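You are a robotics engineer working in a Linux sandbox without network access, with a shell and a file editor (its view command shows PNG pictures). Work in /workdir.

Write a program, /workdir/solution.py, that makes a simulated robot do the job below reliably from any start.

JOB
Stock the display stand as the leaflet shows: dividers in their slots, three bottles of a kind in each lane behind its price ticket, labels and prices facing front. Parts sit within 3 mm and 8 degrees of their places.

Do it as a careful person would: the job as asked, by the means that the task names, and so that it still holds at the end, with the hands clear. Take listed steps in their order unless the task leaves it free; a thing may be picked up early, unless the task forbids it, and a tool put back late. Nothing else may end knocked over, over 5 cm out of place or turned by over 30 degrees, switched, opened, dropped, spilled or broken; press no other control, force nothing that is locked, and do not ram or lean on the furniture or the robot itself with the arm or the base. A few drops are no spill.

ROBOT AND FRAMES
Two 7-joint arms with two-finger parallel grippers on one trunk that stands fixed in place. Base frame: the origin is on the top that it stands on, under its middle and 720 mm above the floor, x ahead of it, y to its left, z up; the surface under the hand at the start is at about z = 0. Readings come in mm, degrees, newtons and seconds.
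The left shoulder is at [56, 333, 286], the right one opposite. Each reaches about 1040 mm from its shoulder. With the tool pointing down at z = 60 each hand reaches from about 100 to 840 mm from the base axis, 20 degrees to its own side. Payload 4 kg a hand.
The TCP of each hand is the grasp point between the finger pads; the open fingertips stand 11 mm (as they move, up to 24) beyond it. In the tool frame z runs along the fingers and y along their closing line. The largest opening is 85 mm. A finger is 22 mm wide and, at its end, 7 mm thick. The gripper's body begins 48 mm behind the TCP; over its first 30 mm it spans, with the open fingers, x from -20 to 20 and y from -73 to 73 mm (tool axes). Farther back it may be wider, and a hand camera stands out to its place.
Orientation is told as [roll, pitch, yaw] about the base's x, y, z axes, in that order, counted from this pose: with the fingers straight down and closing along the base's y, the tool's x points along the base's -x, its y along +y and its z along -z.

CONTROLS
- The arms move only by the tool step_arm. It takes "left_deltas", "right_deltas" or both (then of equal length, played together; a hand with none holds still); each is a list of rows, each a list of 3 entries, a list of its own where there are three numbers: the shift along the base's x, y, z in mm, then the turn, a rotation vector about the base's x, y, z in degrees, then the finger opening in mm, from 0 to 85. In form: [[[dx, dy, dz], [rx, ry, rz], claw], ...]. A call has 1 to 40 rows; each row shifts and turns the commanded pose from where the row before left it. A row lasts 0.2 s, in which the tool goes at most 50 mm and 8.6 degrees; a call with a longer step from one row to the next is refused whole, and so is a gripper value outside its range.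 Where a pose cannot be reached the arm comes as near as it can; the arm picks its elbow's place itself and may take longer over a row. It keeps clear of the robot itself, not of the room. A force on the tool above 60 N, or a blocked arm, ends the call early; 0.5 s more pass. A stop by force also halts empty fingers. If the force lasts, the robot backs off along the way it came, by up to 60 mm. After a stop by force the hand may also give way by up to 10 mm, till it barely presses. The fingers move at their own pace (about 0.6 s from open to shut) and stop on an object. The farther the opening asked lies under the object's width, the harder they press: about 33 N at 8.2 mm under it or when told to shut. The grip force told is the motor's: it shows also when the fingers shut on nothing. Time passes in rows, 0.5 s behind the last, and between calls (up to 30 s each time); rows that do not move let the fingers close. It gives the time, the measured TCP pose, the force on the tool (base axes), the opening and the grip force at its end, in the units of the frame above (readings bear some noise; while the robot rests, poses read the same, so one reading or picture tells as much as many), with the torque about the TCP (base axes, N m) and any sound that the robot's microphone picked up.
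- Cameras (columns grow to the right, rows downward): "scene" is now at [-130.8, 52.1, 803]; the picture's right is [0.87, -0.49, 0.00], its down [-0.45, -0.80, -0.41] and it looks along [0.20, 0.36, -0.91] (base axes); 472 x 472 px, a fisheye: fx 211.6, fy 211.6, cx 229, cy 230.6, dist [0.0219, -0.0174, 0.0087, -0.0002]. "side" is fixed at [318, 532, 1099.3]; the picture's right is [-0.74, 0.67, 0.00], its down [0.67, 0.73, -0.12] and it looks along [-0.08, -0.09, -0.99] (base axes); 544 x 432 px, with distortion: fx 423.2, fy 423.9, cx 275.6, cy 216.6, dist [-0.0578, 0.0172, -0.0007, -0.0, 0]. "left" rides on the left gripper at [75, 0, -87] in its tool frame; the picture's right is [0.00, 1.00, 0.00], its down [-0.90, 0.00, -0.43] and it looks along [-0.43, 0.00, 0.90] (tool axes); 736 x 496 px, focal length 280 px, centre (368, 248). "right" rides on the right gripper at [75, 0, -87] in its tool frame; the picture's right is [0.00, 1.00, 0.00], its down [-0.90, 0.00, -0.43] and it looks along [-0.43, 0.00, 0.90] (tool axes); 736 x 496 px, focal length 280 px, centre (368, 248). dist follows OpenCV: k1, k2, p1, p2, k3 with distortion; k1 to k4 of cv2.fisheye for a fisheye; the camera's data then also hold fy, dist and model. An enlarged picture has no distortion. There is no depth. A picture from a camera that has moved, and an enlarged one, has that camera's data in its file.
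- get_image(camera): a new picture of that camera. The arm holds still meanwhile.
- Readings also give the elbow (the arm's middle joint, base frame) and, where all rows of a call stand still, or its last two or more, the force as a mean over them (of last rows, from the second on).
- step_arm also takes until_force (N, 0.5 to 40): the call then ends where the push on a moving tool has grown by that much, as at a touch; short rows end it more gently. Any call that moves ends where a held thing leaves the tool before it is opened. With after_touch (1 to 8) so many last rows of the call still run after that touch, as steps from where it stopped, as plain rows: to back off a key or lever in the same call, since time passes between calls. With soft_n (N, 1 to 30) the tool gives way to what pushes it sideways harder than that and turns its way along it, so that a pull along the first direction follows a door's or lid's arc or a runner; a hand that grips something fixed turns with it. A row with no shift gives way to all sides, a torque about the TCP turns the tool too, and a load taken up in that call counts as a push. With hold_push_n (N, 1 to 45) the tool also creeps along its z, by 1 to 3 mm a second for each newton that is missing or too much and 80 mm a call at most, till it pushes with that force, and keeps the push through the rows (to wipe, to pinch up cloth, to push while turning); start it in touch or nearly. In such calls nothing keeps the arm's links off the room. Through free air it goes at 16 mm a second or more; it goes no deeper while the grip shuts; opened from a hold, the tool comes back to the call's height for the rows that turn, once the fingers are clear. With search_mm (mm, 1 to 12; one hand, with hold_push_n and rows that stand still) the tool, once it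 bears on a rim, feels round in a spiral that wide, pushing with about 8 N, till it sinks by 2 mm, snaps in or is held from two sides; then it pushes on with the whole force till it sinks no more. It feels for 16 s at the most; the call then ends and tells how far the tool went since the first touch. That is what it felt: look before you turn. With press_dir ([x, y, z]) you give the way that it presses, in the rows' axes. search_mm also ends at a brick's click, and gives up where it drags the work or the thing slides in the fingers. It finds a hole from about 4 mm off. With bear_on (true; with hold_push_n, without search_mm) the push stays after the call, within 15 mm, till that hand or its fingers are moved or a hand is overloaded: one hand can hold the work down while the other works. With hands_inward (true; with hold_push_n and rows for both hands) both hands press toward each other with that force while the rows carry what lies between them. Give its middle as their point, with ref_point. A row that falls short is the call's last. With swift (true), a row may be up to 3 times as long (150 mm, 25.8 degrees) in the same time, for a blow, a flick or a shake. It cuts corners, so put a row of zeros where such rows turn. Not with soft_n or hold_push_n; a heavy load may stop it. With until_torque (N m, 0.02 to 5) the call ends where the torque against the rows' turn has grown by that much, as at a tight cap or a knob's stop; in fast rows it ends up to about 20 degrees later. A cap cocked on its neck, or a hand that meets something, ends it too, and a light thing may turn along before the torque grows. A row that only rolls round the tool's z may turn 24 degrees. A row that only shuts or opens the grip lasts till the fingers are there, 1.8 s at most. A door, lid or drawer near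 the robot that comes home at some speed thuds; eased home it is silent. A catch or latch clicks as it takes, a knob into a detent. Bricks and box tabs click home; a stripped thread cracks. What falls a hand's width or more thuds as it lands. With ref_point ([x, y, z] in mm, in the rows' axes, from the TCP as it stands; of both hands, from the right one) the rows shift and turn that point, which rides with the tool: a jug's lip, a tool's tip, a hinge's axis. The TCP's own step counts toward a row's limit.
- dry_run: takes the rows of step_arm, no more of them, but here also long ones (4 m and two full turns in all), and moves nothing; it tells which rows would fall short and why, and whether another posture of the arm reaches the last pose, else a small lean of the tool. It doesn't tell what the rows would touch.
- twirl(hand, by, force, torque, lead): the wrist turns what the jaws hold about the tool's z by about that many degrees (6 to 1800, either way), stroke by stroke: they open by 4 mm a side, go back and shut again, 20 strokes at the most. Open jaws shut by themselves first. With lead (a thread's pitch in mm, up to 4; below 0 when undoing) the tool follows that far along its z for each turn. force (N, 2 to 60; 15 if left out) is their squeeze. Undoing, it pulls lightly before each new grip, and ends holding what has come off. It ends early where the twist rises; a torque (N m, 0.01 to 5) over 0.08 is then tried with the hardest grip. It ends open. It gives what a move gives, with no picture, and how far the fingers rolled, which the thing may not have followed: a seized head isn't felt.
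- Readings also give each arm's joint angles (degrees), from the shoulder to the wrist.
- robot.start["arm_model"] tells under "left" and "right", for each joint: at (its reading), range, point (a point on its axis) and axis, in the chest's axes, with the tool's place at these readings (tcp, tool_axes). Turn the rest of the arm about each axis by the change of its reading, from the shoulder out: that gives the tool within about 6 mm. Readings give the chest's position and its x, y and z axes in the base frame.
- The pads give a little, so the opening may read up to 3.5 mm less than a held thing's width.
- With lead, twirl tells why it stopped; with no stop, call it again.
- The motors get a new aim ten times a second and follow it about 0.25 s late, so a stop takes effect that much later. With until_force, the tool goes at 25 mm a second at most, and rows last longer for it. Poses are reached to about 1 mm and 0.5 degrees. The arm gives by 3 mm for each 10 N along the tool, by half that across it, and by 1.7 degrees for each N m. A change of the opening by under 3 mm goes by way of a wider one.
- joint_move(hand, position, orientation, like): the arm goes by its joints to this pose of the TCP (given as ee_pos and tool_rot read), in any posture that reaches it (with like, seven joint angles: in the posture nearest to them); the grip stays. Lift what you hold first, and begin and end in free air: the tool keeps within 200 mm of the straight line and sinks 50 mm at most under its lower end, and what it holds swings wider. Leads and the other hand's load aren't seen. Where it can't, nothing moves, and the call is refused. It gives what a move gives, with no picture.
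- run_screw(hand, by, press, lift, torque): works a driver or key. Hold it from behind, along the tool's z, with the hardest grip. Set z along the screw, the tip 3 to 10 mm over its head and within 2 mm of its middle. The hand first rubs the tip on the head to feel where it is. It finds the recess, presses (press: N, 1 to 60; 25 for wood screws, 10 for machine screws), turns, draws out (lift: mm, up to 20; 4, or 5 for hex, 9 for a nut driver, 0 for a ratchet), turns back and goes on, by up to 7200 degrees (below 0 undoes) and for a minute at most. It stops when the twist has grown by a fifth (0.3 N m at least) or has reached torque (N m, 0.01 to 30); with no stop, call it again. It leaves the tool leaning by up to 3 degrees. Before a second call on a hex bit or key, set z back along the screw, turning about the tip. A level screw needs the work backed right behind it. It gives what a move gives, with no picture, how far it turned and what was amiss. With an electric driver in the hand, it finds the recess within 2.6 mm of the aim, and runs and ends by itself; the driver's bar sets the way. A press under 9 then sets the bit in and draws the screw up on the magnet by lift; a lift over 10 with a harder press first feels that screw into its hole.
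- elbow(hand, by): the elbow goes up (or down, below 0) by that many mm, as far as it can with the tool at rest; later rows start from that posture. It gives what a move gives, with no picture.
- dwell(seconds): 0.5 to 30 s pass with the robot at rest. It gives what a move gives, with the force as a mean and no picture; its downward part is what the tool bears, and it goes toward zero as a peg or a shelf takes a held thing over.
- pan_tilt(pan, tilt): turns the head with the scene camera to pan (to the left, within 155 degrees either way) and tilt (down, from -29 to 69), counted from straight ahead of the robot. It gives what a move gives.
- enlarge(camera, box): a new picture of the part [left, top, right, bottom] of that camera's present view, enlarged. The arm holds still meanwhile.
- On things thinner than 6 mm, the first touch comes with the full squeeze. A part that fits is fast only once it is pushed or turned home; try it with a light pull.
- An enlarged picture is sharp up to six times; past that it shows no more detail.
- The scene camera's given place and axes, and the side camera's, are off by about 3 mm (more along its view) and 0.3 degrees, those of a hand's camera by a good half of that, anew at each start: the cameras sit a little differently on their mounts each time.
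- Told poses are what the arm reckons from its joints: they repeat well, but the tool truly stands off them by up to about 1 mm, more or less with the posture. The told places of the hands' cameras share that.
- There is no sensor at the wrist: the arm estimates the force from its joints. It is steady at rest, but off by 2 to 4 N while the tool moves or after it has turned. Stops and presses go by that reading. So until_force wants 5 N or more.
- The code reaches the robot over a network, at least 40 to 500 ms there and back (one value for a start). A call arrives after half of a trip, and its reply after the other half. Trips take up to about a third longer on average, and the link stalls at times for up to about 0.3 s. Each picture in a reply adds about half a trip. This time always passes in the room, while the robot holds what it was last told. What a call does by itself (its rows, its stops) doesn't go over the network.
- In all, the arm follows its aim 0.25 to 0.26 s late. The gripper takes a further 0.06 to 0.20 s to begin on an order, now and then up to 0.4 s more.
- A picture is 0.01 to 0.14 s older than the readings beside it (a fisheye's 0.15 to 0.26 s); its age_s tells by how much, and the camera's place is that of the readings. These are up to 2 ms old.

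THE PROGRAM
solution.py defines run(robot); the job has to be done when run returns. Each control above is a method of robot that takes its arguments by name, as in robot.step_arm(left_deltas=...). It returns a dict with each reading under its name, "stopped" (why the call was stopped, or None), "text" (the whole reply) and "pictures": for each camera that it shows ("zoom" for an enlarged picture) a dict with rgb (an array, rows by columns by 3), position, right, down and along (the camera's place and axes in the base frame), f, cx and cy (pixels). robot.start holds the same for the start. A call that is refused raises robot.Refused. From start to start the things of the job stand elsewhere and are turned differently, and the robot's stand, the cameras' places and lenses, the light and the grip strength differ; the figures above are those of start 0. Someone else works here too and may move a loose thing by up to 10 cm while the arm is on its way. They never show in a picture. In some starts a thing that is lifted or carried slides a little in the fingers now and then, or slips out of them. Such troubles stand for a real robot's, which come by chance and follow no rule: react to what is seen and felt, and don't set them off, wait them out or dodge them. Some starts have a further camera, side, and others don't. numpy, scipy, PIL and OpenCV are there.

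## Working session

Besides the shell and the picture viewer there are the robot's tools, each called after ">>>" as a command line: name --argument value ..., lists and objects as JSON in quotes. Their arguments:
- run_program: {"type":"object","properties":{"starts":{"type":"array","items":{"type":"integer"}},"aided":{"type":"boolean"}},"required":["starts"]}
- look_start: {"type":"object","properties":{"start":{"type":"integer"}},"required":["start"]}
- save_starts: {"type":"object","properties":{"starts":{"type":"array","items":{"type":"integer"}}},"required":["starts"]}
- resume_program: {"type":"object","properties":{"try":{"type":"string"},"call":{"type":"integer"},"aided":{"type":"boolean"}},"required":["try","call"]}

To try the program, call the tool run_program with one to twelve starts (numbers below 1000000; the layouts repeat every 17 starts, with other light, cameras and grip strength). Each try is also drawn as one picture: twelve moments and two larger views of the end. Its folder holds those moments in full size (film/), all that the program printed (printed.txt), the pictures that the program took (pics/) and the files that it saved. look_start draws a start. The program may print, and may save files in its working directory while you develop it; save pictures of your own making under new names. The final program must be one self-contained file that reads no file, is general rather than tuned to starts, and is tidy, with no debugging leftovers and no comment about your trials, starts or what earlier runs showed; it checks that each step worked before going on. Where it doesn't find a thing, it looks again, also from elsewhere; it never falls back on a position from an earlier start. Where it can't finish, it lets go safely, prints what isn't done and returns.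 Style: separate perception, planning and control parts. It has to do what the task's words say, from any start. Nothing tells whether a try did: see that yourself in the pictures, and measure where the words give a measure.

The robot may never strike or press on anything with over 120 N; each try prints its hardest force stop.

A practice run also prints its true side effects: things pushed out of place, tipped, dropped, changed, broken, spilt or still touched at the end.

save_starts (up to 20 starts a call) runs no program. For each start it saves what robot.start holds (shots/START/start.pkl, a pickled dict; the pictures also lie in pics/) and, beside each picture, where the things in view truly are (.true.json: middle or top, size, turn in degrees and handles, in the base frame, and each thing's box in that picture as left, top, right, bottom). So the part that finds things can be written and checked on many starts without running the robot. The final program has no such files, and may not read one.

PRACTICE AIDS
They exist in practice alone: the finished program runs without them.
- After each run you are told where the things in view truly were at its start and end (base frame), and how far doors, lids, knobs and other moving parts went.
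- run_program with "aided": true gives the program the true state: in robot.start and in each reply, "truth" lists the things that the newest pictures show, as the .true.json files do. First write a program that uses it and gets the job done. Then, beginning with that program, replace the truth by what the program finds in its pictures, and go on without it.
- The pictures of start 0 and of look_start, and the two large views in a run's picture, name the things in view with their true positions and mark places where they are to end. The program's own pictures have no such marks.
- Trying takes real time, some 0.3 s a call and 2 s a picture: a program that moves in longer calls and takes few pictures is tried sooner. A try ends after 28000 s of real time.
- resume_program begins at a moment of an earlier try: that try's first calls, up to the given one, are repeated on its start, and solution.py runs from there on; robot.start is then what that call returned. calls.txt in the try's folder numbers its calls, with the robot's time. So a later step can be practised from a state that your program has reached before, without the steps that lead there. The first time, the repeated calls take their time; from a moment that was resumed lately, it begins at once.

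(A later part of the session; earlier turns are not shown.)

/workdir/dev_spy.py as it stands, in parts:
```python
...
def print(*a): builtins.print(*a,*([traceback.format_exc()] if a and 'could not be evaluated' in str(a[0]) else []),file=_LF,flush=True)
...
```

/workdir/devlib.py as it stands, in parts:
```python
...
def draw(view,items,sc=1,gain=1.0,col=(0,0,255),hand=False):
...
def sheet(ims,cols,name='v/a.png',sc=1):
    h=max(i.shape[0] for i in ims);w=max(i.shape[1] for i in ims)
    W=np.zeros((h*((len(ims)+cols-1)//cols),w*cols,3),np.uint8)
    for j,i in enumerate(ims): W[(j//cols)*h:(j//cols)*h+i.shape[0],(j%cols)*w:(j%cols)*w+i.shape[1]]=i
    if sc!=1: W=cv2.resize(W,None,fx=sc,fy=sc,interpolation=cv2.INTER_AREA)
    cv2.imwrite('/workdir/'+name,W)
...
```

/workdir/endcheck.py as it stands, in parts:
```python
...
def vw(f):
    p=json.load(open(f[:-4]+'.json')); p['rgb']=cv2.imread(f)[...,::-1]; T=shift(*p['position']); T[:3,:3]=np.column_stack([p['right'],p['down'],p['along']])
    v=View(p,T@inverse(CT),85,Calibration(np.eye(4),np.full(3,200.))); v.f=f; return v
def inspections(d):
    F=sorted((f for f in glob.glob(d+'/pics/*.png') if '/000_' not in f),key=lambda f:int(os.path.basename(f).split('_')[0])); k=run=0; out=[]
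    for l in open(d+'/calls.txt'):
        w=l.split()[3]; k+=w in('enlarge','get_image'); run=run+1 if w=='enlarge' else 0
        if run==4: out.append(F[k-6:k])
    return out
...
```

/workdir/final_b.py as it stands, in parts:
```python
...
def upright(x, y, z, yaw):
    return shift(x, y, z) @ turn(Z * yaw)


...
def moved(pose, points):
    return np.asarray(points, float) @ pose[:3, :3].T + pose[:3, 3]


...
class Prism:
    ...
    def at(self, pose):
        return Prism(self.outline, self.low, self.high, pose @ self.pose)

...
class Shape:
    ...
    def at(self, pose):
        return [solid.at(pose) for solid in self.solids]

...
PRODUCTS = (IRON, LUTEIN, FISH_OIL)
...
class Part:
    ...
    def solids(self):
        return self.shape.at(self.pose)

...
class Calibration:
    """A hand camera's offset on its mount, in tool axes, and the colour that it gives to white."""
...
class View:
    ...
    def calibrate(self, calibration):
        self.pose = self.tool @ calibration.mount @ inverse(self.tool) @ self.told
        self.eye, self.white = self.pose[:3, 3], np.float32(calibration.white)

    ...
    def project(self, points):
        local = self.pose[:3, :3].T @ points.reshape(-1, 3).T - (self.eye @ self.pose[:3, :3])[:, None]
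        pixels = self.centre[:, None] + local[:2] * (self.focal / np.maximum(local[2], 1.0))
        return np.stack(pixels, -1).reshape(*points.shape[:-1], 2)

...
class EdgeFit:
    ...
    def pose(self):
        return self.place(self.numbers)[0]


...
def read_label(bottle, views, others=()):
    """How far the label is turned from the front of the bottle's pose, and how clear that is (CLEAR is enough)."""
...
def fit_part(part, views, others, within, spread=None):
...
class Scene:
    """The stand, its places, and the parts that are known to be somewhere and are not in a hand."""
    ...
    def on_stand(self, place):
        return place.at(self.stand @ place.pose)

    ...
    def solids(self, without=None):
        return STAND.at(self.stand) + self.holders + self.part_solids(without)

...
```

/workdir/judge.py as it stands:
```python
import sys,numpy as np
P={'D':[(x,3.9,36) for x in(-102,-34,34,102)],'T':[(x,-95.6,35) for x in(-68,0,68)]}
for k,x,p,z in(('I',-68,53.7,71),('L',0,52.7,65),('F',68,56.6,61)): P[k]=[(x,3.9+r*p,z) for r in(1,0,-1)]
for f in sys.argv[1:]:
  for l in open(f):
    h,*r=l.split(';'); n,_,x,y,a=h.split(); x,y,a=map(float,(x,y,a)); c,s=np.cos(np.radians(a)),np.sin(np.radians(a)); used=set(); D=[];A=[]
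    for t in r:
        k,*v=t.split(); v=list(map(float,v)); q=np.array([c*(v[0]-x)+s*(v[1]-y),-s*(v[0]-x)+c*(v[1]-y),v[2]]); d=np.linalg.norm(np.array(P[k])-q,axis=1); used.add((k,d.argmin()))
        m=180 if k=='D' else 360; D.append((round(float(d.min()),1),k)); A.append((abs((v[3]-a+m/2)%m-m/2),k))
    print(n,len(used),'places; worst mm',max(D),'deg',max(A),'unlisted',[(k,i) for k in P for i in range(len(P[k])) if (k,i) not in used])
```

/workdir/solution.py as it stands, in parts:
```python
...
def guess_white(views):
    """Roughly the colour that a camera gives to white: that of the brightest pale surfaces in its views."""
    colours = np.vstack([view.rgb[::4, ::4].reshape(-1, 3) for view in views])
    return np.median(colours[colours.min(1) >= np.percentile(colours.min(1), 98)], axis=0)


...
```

```bash
cd /workdir && cat > ends/041.txt <<'E'
408 S 293 356 -91; D 298 390 36 -91; D 299 458 36 -91; D 297 322 36 -91; D 296 254 36 -91; T 198 426 35 -91; T 197 357 35 -91; T 196 290 35 -91; L 243 357 65 -92; I 244 424 71 -90; F 297 288 61 -90; F 239 289 61 -91; L 349 354 65 -91; I 352 422 71 -91; I 298 423 71 -91; F 353 287 61 -92
409 S 361 45 -91; D 364 -56 36 -91; D 365 11 36 89; D 366 79 36 89; D 367 148 36 89; T 266 114 35 -91; T 265 46 35 -91; T 265 -21 35 -91; L 366 45 65 -89; I 313 113 71 -90; F 306 -21 61 -91; F 364 -22 61 -90; L 312 46 65 -89; I 365 113 71 -90; I 420 112 71 -90; F 421 -23 61 -90
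410 S 312 358 -85; D 307 460 36 -85; D 313 392 36 -84; D 320 325 36 -85; D 326 257 36 -85; T 210 417 35 -85; T 217 349 35 -85; T 223 282 35 -85; L 264 354 65 -85; I 257 422 71 -84; F 322 291 61 -87; F 267 286 61 -84; L 317 358 65 -84; I 364 432 71 -84; I 311 426 71 -83; F 380 297 61 -85
411 S 369 348 -89; D 375 246 36 -89; D 374 314 36 -89; D 372 382 36 -89; D 371 450 36 -89; T 272 415 35 -89; T 273 346 35 -89; T 274 278 35 -89; L 320 346 65 -88; I 318 414 71 -88; F 375 279 61 -85; F 317 279 61 -89; L 372 349 65 -88; I 372 415 71 -89; I 425 418 71 -89; F 430 282 61 -89
412 S 305 -137 -87; D 304 -35 36 -87; D 307 -102 36 -87; D 311 -170 36 -87; D 314 -238 36 -87; T 205 -74 35 -87; T 209 -141 35 -87; T 213 -210 35 -87; L 308 -136 65 -87; I 252 -71 71 -88; F 255 -206 61 -87; F 312 -204 61 -86; L 255 -139 65 -87; I 305 -67 71 -86; I 358 -67 71 -87; F 368 -201 61 -87
413 S 291 168 -89; D 294 270 36 -89; D 295 202 36 -89; D 296 134 36 91; D 298 66 36 -89; T 195 235 35 -89; T 195 167 35 -89; T 197 99 35 -89; L 243 166 65 -86; I 240 235 71 -88; F 240 99 61 -91; F 298 100 61 -89; L 296 168 65 -88; I 293 236 71 -89; I 347 238 71 -88; F 353 101 61 -87
414 S 315 105 -84; D 315 139 36 96; D 307 207 36 96; D 323 72 36 -84; D 330 4 36 -84; T 212 161 35 -84; T 219 95 35 -83; T 227 26 35 -84; L 266 100 65 -82; I 257 166 71 -83; F 271 31 61 -82; F 326 37 61 -83; L 318 105 65 -83; I 311 172 71 -84; I 365 179 71 -83; F 383 45 61 -84
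415 S 368 358 -95; D 364 256 36 -95; D 370 324 36 -95; D 375 391 36 -95; D 381 459 36 85; T 279 434 35 -95; T 273 366 35 -95; T 267 299 35 -95; L 320 362 65 -95; I 378 425 71 -94; F 422 285 61 -94; F 310 296 61 -95; L 372 357 65 -94; I 432 419 71 -94; I 324 429 71 -94; F 366 289 61 -95
E
python3 judge.py ends/041.txt; python3 endcheck.py 041; for i in 408 409 410 411 412 413 414 415; do echo $i; cat runs/041_start$i/printed.txt; done
```

```text
408 15 places; worst mm (1.3, 'F') deg (1.0, 'L') unlisted [('L', 1)]
409 15 places; worst mm (1.5, 'F') deg (2.0, 'L') unlisted [('L', 0)]
410 15 places; worst mm (2.3, 'F') deg (2.0, 'I') unlisted [('L', 0)]
411 15 places; worst mm (1.4, 'F') deg (4.0, 'F') unlisted [('L', 0)]
412 15 places; worst mm (1.9, 'I') deg (1.0, 'I') unlisted [('L', 0)]
413 15 places; worst mm (1.9, 'F') deg (3.0, 'L') unlisted [('L', 0)]
414 15 places; worst mm (2.0, 'I') deg (2.0, 'L') unlisted [('L', 0)]
415 15 places; worst mm (1.9, 'I') deg (1.0, 'L') unlisted [('L', 0)]
408 True 1.1,0.8 1.0,-0.1 0.2,0.6 1.2,0.1 0.4,0.1 0.5,1.4 0.4,0.3 -0.2,-1.1 -0.2,0.3
    back lutein label -1.2 clarity 12
    front lutein label -1.6 clarity 19
409 False 0.2,0.1 0.4,-1.1 - -0.1,-0.7 0.1,0.2 -1.0,-0.7 0.5,0.7 -0.5,-0.4 -0.8,-1.8
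    back lutein label 0.2 clarity 18
    front lutein label -1.7 clarity 9
410 False 1.2,1.2 - -0.4,1.6 - 1.0,0.9 - -1.2,2.4 - -
    back lutein label -0.5 clarity 25
408
The stand is stocked.
409
The stand is stocked.
410
The stand is stocked.
411
The stand is stocked.
412
The stand is stocked.
413
The stand is stocked.
414
The stand is stocked.
415
Setback: the divider slipped out of the left hand
Setback: the fish oil bottle slipped out of the left hand
The stand is stocked.Traceback (most recent call last):
  File "/workdir/endcheck.py", line 27, in <module>
    q=sc.parts[14]; o=sc.solids(q); print('    front lutein label %.1f clarity %.0f'%read_label(q.at(fit_part(q,[V[4]],o,12).pose),[V[4]],o))
      ~~~~~~~~^^^^
IndexError: list index out of range
```

View /workdir/v/a.png

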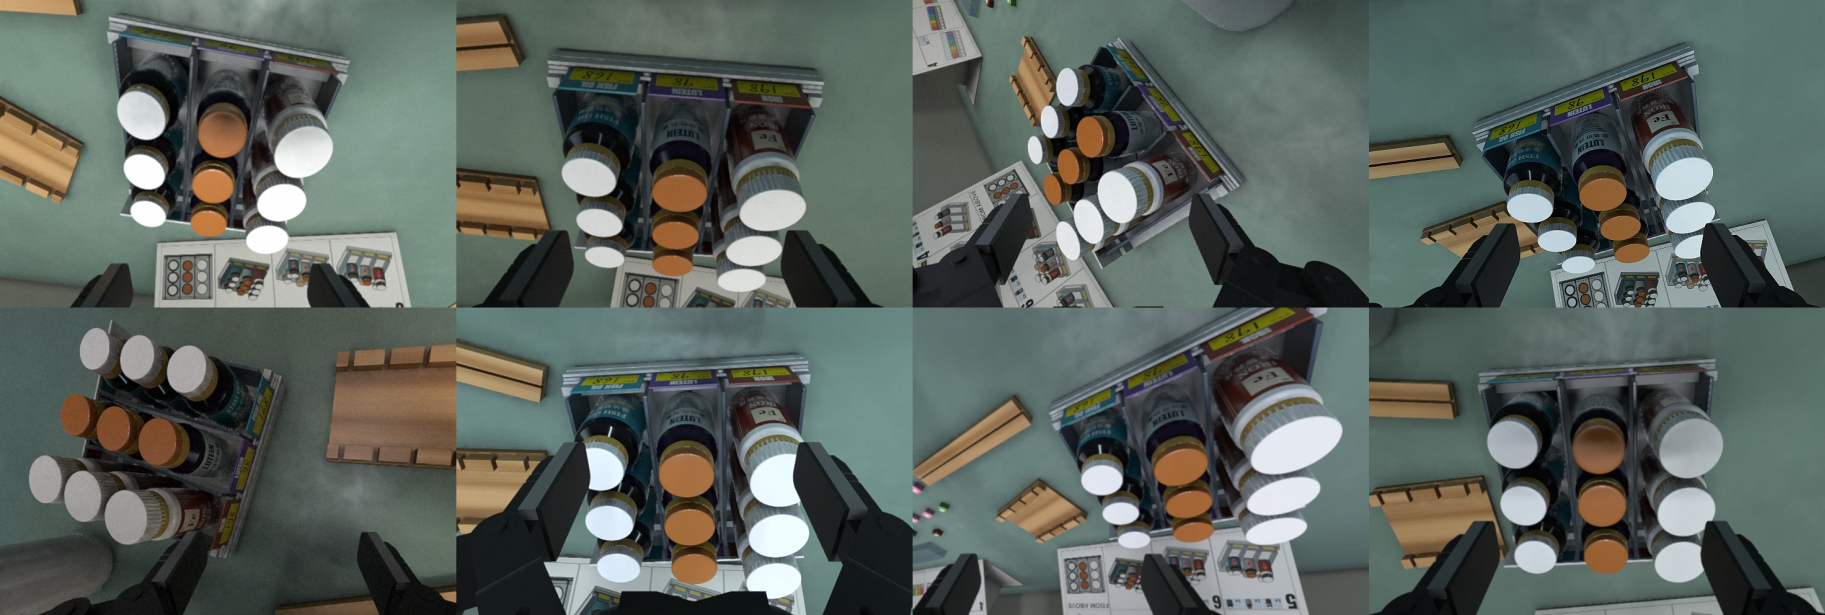

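```bash
cd /workdir && grep -n "def inspect" -A32 solution.py | head -120; grep -n "def occupant" -A12 solution.py; grep -n "class Calibration" -A14 solution.py; grep -n "def calibrate" -A25 solution.py | head -90
```

```text
1299:    def inspect(self, views):
1300-        """Measures the parts in the stand against the stand itself; False if something isn't there."""
1301-        fits = [fit for fit in map(self._fit_stand, views) if fit.support > 0.55]
1302-        if len(fits) < 2:
1303-            return False
1304-        views, count = [fit.views[0].carried(self.stand @ inverse(fit.pose)) for fit in fits], len(self.parts)
1305-        for place, part in [(place, self.occupant(place)) for place in self.places if self.occupant(place)]:
1306-            others = self.solids(part)
1307-            if part.is_bottle:
1308-                there = any(measure(part, views, others, within) for within in (10, 20))
1309-            else:
1310-                there = find_seat(part, self.on_stand(place), views, others)
1311-            if not there:
1312-                self.parts.remove(part)
1313-            elif part.shape is TICKET:
1314-                read_ticket(part, views, others)
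1315-        return len(self.parts) == count
1316-
1317-    def foremost_bottles(self):
1318-        """The bottle at the front of each lane."""
1319-        return list({part.product: part for part in self.placed() if part.is_bottle}.values())
1320-
1321-    def unread_tickets(self):
1322-        """The tickets in the stand that may be upside down, since their names have not been seen."""
1323-        return [part for part in self.placed() if part.shape is TICKET and part.clarity < 0.7]
1324-
1325:    def inspect_print(self, part, view):
1326-        """Reads a bottle's label or a ticket in the stand from a close view."""
1327-        others = self.solids(part)
1328-        fit = fit_part(part, [view], others, 4)
1329-        if fit.support > 0.45:
1330-            read = find_front if part.is_bottle else read_ticket
1331-            read(part, [view.carried(part.pose @ inverse(fit.pose))], others)
1332-
1333-    def survey(self, views):
1334-        """Finds anew all the parts but those that are in their places."""
1335-        self.parts = self.placed()
1336-        self.first_views, placed = self.first_views or views, len(self.parts)
1337-        for view in views:
1338-            view.compare(self.first_views)
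1339-        doubtful = self._admit_clear(self._standing_bottles(views), views, 0.45)
1340-        doubtful += self._admit_clear(self._racked_plates(views), views, 0.28)
1341-        for kind in self._missing_kinds():
1342-            doubtful += self._fallen(kind, views) + self._in_lanes(kind, views)
1343-        doubtful += [self.on_stand(place) for place in self.places if not place.is_bottle]
1344-        self._admit_likeliest(doubtful, views)
1345-        for part in self.parts[placed:]:
1346-            self.holders += holder_of(part) if part.is_racked else []
1347-            self._find_front(part, views)
1348-        self.clutter = Clutter(views, self.solids(), self.stand)
1349-
1350-    def _missing_kinds(self):
1351-        return list({place.name: place for place in self.places if self.missing(place)}.values())
1352-
1353-    def _has_room_for(self, part):
1354-        may_touch = not part.stands or self.over_stand(part.middle)
1355-        return self.missing(part) and not any(part.overlaps(other, may_touch) or other.overlaps(part, may_touch)
1356-                                              for other in self.parts)
1357-
--
2561:    def inspect(self):
2562-        """Measures what is in the stand and reads the foremost labels; returns whether all is there, and the views."""
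2563-        arm = self.hands.active
2564-        views = self.hands.look_at_stand(arm, self.SIDES_AND_FRONT)
2565-        complete = self.scene.inspect(views)
2566-        for bottle in self.scene.foremost_bottles():
2567-            self.scene.inspect_print(bottle, arm.look(moved(bottle.pose, bottle.shape.core)))
2568-        for reader in (arm, self.planner.other(arm)):
2569-            for ticket in self.scene.unread_tickets():
2570-                self.scene.inspect_print(ticket, self.hands.look_at_ticket(reader, ticket))
2571-        return complete, views
2572-
2573-    def stock(self):
2574-        """Takes the leaflet's steps in order; each is inspected, and put right, before the next."""
2575-        places = self.scene.places
2576-        for first, end in zip((0, *self.STAGE_ENDS), self.STAGE_ENDS):
2577-            for slack in self.SLACKS:
2578-                current = [] if any(map(self.scene.occupant, places[end:])) else places[first:end]
2579-                slacks = {place: slack if place in current else max(slack, self.LATER_SLACK) for place in places[:end]}
2580-                wrong = [place for place in slacks if not self.scene.is_filled(place, slacks[place])]
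2581-                for place in wrong:
2582-                    self.fill(place)
2583-                if wrong and not self.inspect()[0]:
2584-                    raise Setback("the stand does not look as it should")
2585-            if not all(self.scene.is_filled(place, self.TOLERANCE) for place in places[:end]):
2586-                raise Setback("a part will not stay in its place")
2587-
2588-    def fill(self, place):
2589-        if place.is_bottle and self.scene.is_filled(place, 6) and self.touch_up(place):
2590-            return
2591-        for _ in range(8):
2592-            if self.deliver(self.fetch(place), place):
2593-                return
1240:    def occupant(self, place):
1241-        """The part that stands in a place, well or badly, or None."""
1242-        return next((part for part in self.parts
1243-                     if part.is_like(place) and part.tilt < 20 and part.miss(self.on_stand(place))[0] < 20), None)
1244-
1245-    def is_filled(self, place, slack):
1246-        """Whether a plate is home in its place, or a bottle within slack mm and as many degrees as go with that."""
1247-        part, slack = self.occupant(place), slack if place.is_bottle else 0.5
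1248-        return part is not None and bool(np.all(np.array(part.miss(self.on_stand(place))) <= (slack, slack * 8 / 3)))
1249-
1250-    def placed(self):
1251-        return [part for part in map(self.occupant, self.places) if part]
1252-
447:class Calibration:
448-    """A hand camera's offset on its mount, in tool axes, and the colour that it gives to white."""
449-    mount: np.ndarray
450-    white: np.ndarray
451-
452-
453-def tones(shares):
454-    """Lightness, redness and blueness of colours given as shares of white."""
455-    return np.log(np.maximum(shares, 0) + 0.04) @ np.float32([[1 / 3, 1, 0], [1 / 3, -1, -1], [1 / 3, 0, 1]])
456-
457-
458-def likeness(seen, paint):
459-    """How well tones match a paint, from 0 to 1. Strong and dark colours vary more than pale ones."""
460-    best = 0
461-    for tone in tones(np.float32(paint)):
494:    def calibrate(self, calibration):
495-        self.pose = self.tool @ calibration.mount @ inverse(self.tool) @ self.told
496-        self.eye, self.white = self.pose[:3, 3], np.float32(calibration.white)
497-
498-    def carried(self, motion):
499-        """The same picture, as if the whole hand had stood elsewhere by a small motion."""
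500-        view = copy.copy(self)
501-        view.pose, view.eye = motion @ self.pose, moved(motion, self.eye)
502-        view.hand = [solid.at(motion) for solid in self.hand]
503-        return view
504-
505-    def project(self, points):
506-        local = self.pose[:3, :3].T @ points.reshape(-1, 3).T - (self.eye @ self.pose[:3, :3])[:, None]
507-        pixels = self.centre[:, None] + local[:2] * (self.focal / np.maximum(local[2], 1.0))
508-        return np.stack(pixels, -1).reshape(*points.shape[:-1], 2)
509-
510-    def colours_at(self, pixels):
511-        flat = pixels.reshape(-1, pixels.shape[-2], 2).astype(np.float32)
512-        colours = cv2.remap(self.rgb, flat, None, cv2.INTER_CUBIC, borderMode=cv2.BORDER_REPLICATE)
513-        return colours.reshape(*pixels.shape[:-1], 3)
514-
515-    def colours(self, points):
516-        return self.colours_at(self.project(points))
517-
518-    def tones(self, points=None):
519-        """The tones at some points, or those of the whole picture."""
```

```bash
cd /workdir && tail -25 runs/041_start410/calls.txt | cut -c1-150; ls runs/041_start410/pics/*.png | wc -l; grep -cE "enlarge|get_image" runs/041_start410/calls.txt; ls runs/041_start410/pics/*.png | tail -10
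```

```text
593 890.0 s get_image
594 890.9 s step_arm
595 895.5 s step_arm
596 895.6 s get_image
597 896.7 s step_arm
598 899.9 s step_arm
599 901.6 s step_arm
600 902.9 s step_arm
601 904.2 s step_arm
602 904.3 s get_image
603 905.8 s step_arm
604 906.0 s dry_run
605 908.0 s step_arm
606 908.1 s enlarge
607 908.3 s dry_run
608 912.3 s step_arm
609 912.4 s enlarge
610 912.7 s dry_run
611 914.9 s step_arm
612 915.0 s enlarge
613 916.3 s enlarge
614 916.5 s enlarge
615 916.7 s enlarge
616 919.2 s step_arm
617 923.5 s joint_move
152
148
runs/041_start410/pics/636_left.png
runs/041_start410/pics/643_left.png
runs/041_start410/pics/646_left.png
runs/041_start410/pics/652_left.png
runs/041_start410/pics/656_zoom.png
runs/041_start410/pics/659_zoom.png
runs/041_start410/pics/662_zoom.png
runs/041_start410/pics/663_zoom.png
runs/041_start410/pics/664_zoom.png
runs/041_start410/pics/665_zoom.png
```

```bash
cd /workdir && grep -n "def guess_white" -A12 solution.py; grep -n "white" solution.py | sed -n 1,40p; cat > t_ec.py <<'E'
exec(open('endcheck.py').read())
ims=[]
for l in open('ends/041.txt'):
    n=l.split()[0]; V=[vw(f) for f in inspections('runs/041_start'+n)[-1]]
    print(n,guess_white(V[:3])); ims.append(draw(V[2],[]))
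sheet(ims,4,sc=0.62)
E
python3 t_ec.py
```

```text
868:def guess_white(views):
869-    """Roughly the colour that a camera gives to white: that of the brightest pale surfaces in its views."""
870-    colours = np.vstack([view.rgb[::4, ::4].reshape(-1, 3) for view in views])
871-    return np.median(colours[colours.min(1) >= np.percentile(colours.min(1), 98)], axis=0)
872-
873-
874-def find_white(views, stand):
875-    """The colour that a camera gives to white, from the floor of the empty stand."""
876-    floor = moved(stand, grid(range(-100, 101, 10), range(-70, 71, 10), [STAND_FLOOR]))
877-    return np.median(np.vstack([view.colours(floor)[view.shows(floor)] for view in views]), axis=0) / FLOOR_LIGHTNESS
878-
879-
880-def best_views(views, points, others=(), most=5):
309:# A paint is a list of the colours that a surface shows in light and in shade, as shares of white.
448:    """A hand camera's offset on its mount, in tool axes, and the colour that it gives to white."""
450:    white: np.ndarray
454:    """Lightness, redness and blueness of colours given as shares of white."""
496:        self.eye, self.white = self.pose[:3, 3], np.float32(calibration.white)
520:        return tones((cv2.GaussianBlur(self.rgb, (3, 3), 0.7) if points is None else self.colours(points)) / self.white)
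868:def guess_white(views):
869:    """Roughly the colour that a camera gives to white: that of the brightest pale surfaces in its views."""
874:def find_white(views, stand):
875:    """The colour that a camera gives to white, from the floor of the empty stand."""
1009:    rings = [view.rgb[view.covered(plate.solids, 5) & ~view.covered(plate.solids + parts + view.hand)] / view.white
2531:                arm.calibration.white = guess_white(views[arm])
2556:        arm.calibration.mount, arm.calibration.white = mount, find_white(close_views, self.scene.stand)
408 [236. 229. 224.]
409 [201. 206. 214.]
410 [215. 215. 217.]
411 [195. 212. 225.]
412 [229. 234. 251.]
413 [212. 222. 229.]
414 [171. 188. 201.]
415 [220. 218. 215.]
```

View /workdir/v/a.png

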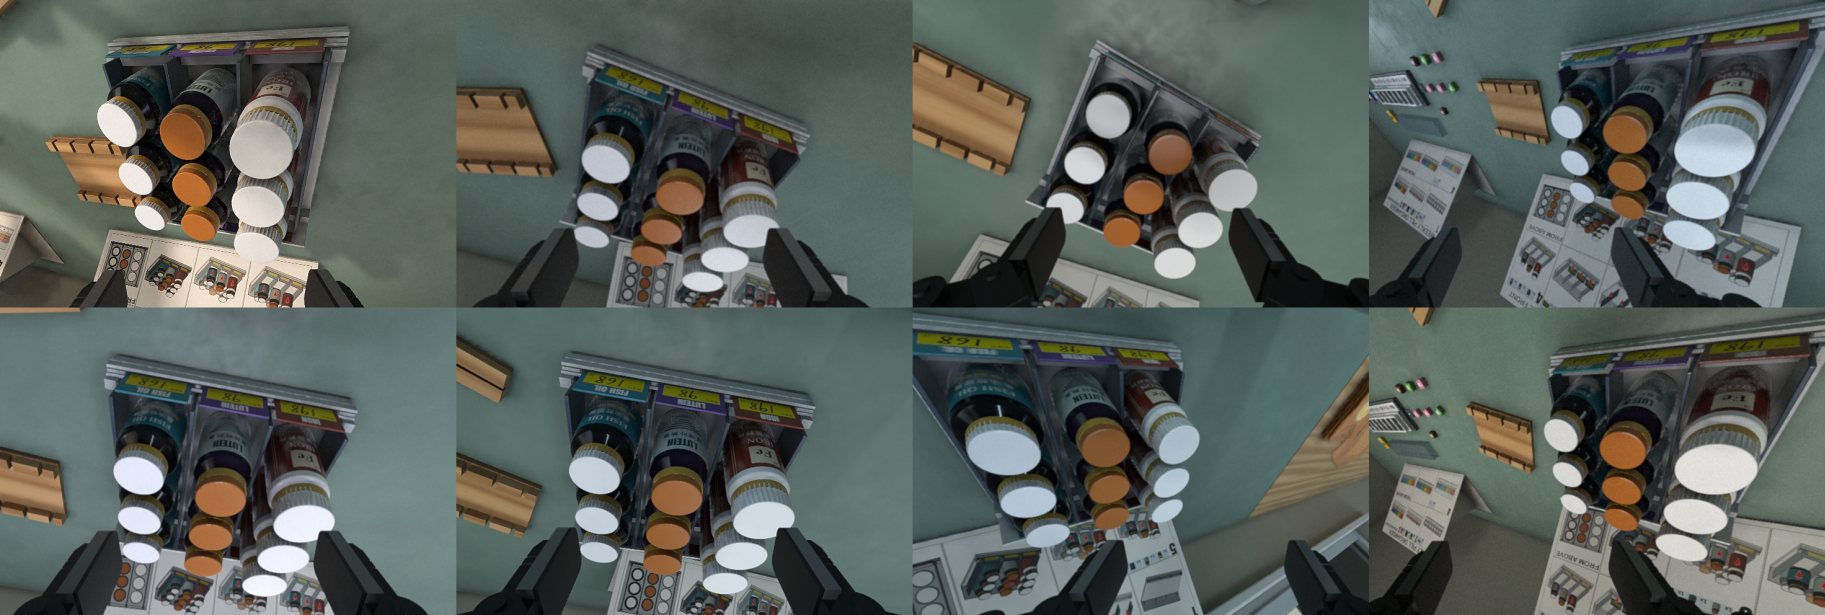

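```bash
cd /workdir && cat > endcheck2.py <<'E'
# the unlisted bottle, measured in each view against the eight listed ones (affine correction), and its label
exec(open('endcheck.py').read())
for l in open('ends/%s.txt'%sys.argv[1]):
    h,*r=l.split(';'); n,_,x,y,a=h.split(); S=upright(float(x),float(y),0,float(a))
    true=np.array([list(map(float,t.split()[1:3])) for t in r if t.split()[0] in 'ILF'])
    I=inspections('runs/%s_start%s'%(sys.argv[1],n)); V=[vw(f) for f in I[-1]]; c=Calibration(np.eye(4),guess_white(V[:3]))
    for v in V: v.calibrate(c)
    sc=Scene(S,PRODUCTS); sc.parts=[sc.on_stand(p) for p in sc.places]; B=sc.parts[7:]
    nom=np.array([b.pose[:2,3] for b in B]); d=np.linalg.norm(nom[:,None]-true[None],axis=2); listed=d.min(1)<10; T=true[d.argmin(1)]
    if listed.all(): print(n,'all listed'); continue
    u=int(np.flatnonzero(~listed)[0]); out=[]
    for v in V[:3]:
        F=[fit_part(b,[v],sc.solids(b),8) for b in B]; P=np.array([f.pose[:2,3] for f in F]); ok=listed&np.array([f.support>.4 for f in F])
        if F[u].support<.4 or ok.sum()<5: continue
        A=np.c_[P-nom.mean(0),np.ones(9)]; W=np.linalg.lstsq(A[ok],T[ok],rcond=None)[0]
        out.append('%.1f mm (rms %.1f)'%(np.linalg.norm(A[u]@W-nom[u]),np.sqrt(((A[ok]@W-T[ok])**2).sum(1).mean())))
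    row=u//3; lab=[]
    for k,i in enumerate(I):
        b=vw(i[4]); b.calibrate(c); s2=Scene(S,PRODUCTS); s2.parts=[s2.on_stand(p) for p in s2.places[:10+3*row]]; q=s2.parts[7+u]
        if np.linalg.norm(b.project(moved(q.pose,q.shape.core)).reshape(-1,2).mean(0)-np.array(b.rgb.shape[1::-1])/2)>25: continue
        o=s2.solids(q); lab.append('%.1f deg (clarity %.0f)'%read_label(q.at(fit_part(q,[b],o,12).pose),[b],o))
    print(n,B[u].name,'row',row,out,lab)
E
python3 endcheck2.py 041; python3 endcheck2.py 040
```

```text
408 lutein bottle row 1 ['0.3 mm (rms 0.4)', '0.1 mm (rms 0.3)', '0.9 mm (rms 0.4)'] ['3.0 deg (clarity 15)']
409 lutein bottle row 0 ['0.5 mm (rms 0.4)', '0.1 mm (rms 0.5)', '0.7 mm (rms 0.6)'] ['0.2 deg (clarity 18)']
410 lutein bottle row 0 ['0.2 mm (rms 0.5)', '1.4 mm (rms 0.5)', '1.3 mm (rms 0.4)'] ['-0.5 deg (clarity 25)']
411 lutein bottle row 0 ['1.1 mm (rms 0.3)', '1.4 mm (rms 0.2)', '0.8 mm (rms 0.6)'] ['-1.5 deg (clarity 23)']
412 lutein bottle row 0 ['1.4 mm (rms 0.3)', '1.6 mm (rms 0.5)', '1.1 mm (rms 0.6)'] ['-0.2 deg (clarity 21)']
413 lutein bottle row 0 ['1.2 mm (rms 0.5)', '1.7 mm (rms 0.2)', '2.4 mm (rms 0.5)'] ['-0.1 deg (clarity 17)']
414 lutein bottle row 0 ['1.1 mm (rms 0.5)', '0.3 mm (rms 0.4)', '0.9 mm (rms 0.4)'] ['0.5 deg (clarity 21)']
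415 lutein bottle row 0 ['1.0 mm (rms 0.3)', '0.2 mm (rms 0.5)', '0.2 mm (rms 0.5)'] ['0.0 deg (clarity 22)']
400 lutein bottle row 0 ['1.3 mm (rms 0.5)', '1.9 mm (rms 0.2)', '1.9 mm (rms 0.3)'] ['-0.1 deg (clarity 23)']
401 lutein bottle row 0 ['1.8 mm (rms 0.3)', '1.6 mm (rms 0.4)', '1.6 mm (rms 0.8)'] ['-0.2 deg (clarity 22)']
402 lutein bottle row 2 ['0.9 mm (rms 0.2)', '0.2 mm (rms 0.3)', '0.8 mm (rms 0.3)'] ['-1.3 deg (clarity 14)']
403 lutein bottle row 0 ['0.1 mm (rms 0.3)', '0.3 mm (rms 0.3)', '0.6 mm (rms 0.3)'] ['-0.6 deg (clarity 19)']
404 lutein bottle row 0 ['0.7 mm (rms 0.4)', '0.6 mm (rms 0.4)', '0.6 mm (rms 0.5)'] ['0.0 deg (clarity 25)']
405 lutein bottle row 0 ['0.4 mm (rms 0.5)', '0.7 mm (rms 0.2)', '0.4 mm (rms 0.4)'] ['0.5 deg (clarity 14)']
406 lutein bottle row 0 ['2.0 mm (rms 0.3)', '1.5 mm (rms 0.3)', '2.0 mm (rms 0.5)'] ['0.3 deg (clarity 14)']
407 lutein bottle row 0 ['1.3 mm (rms 0.5)', '2.4 mm (rms 0.4)', '2.1 mm (rms 0.4)'] ['-0.2 deg (clarity 16)']
```

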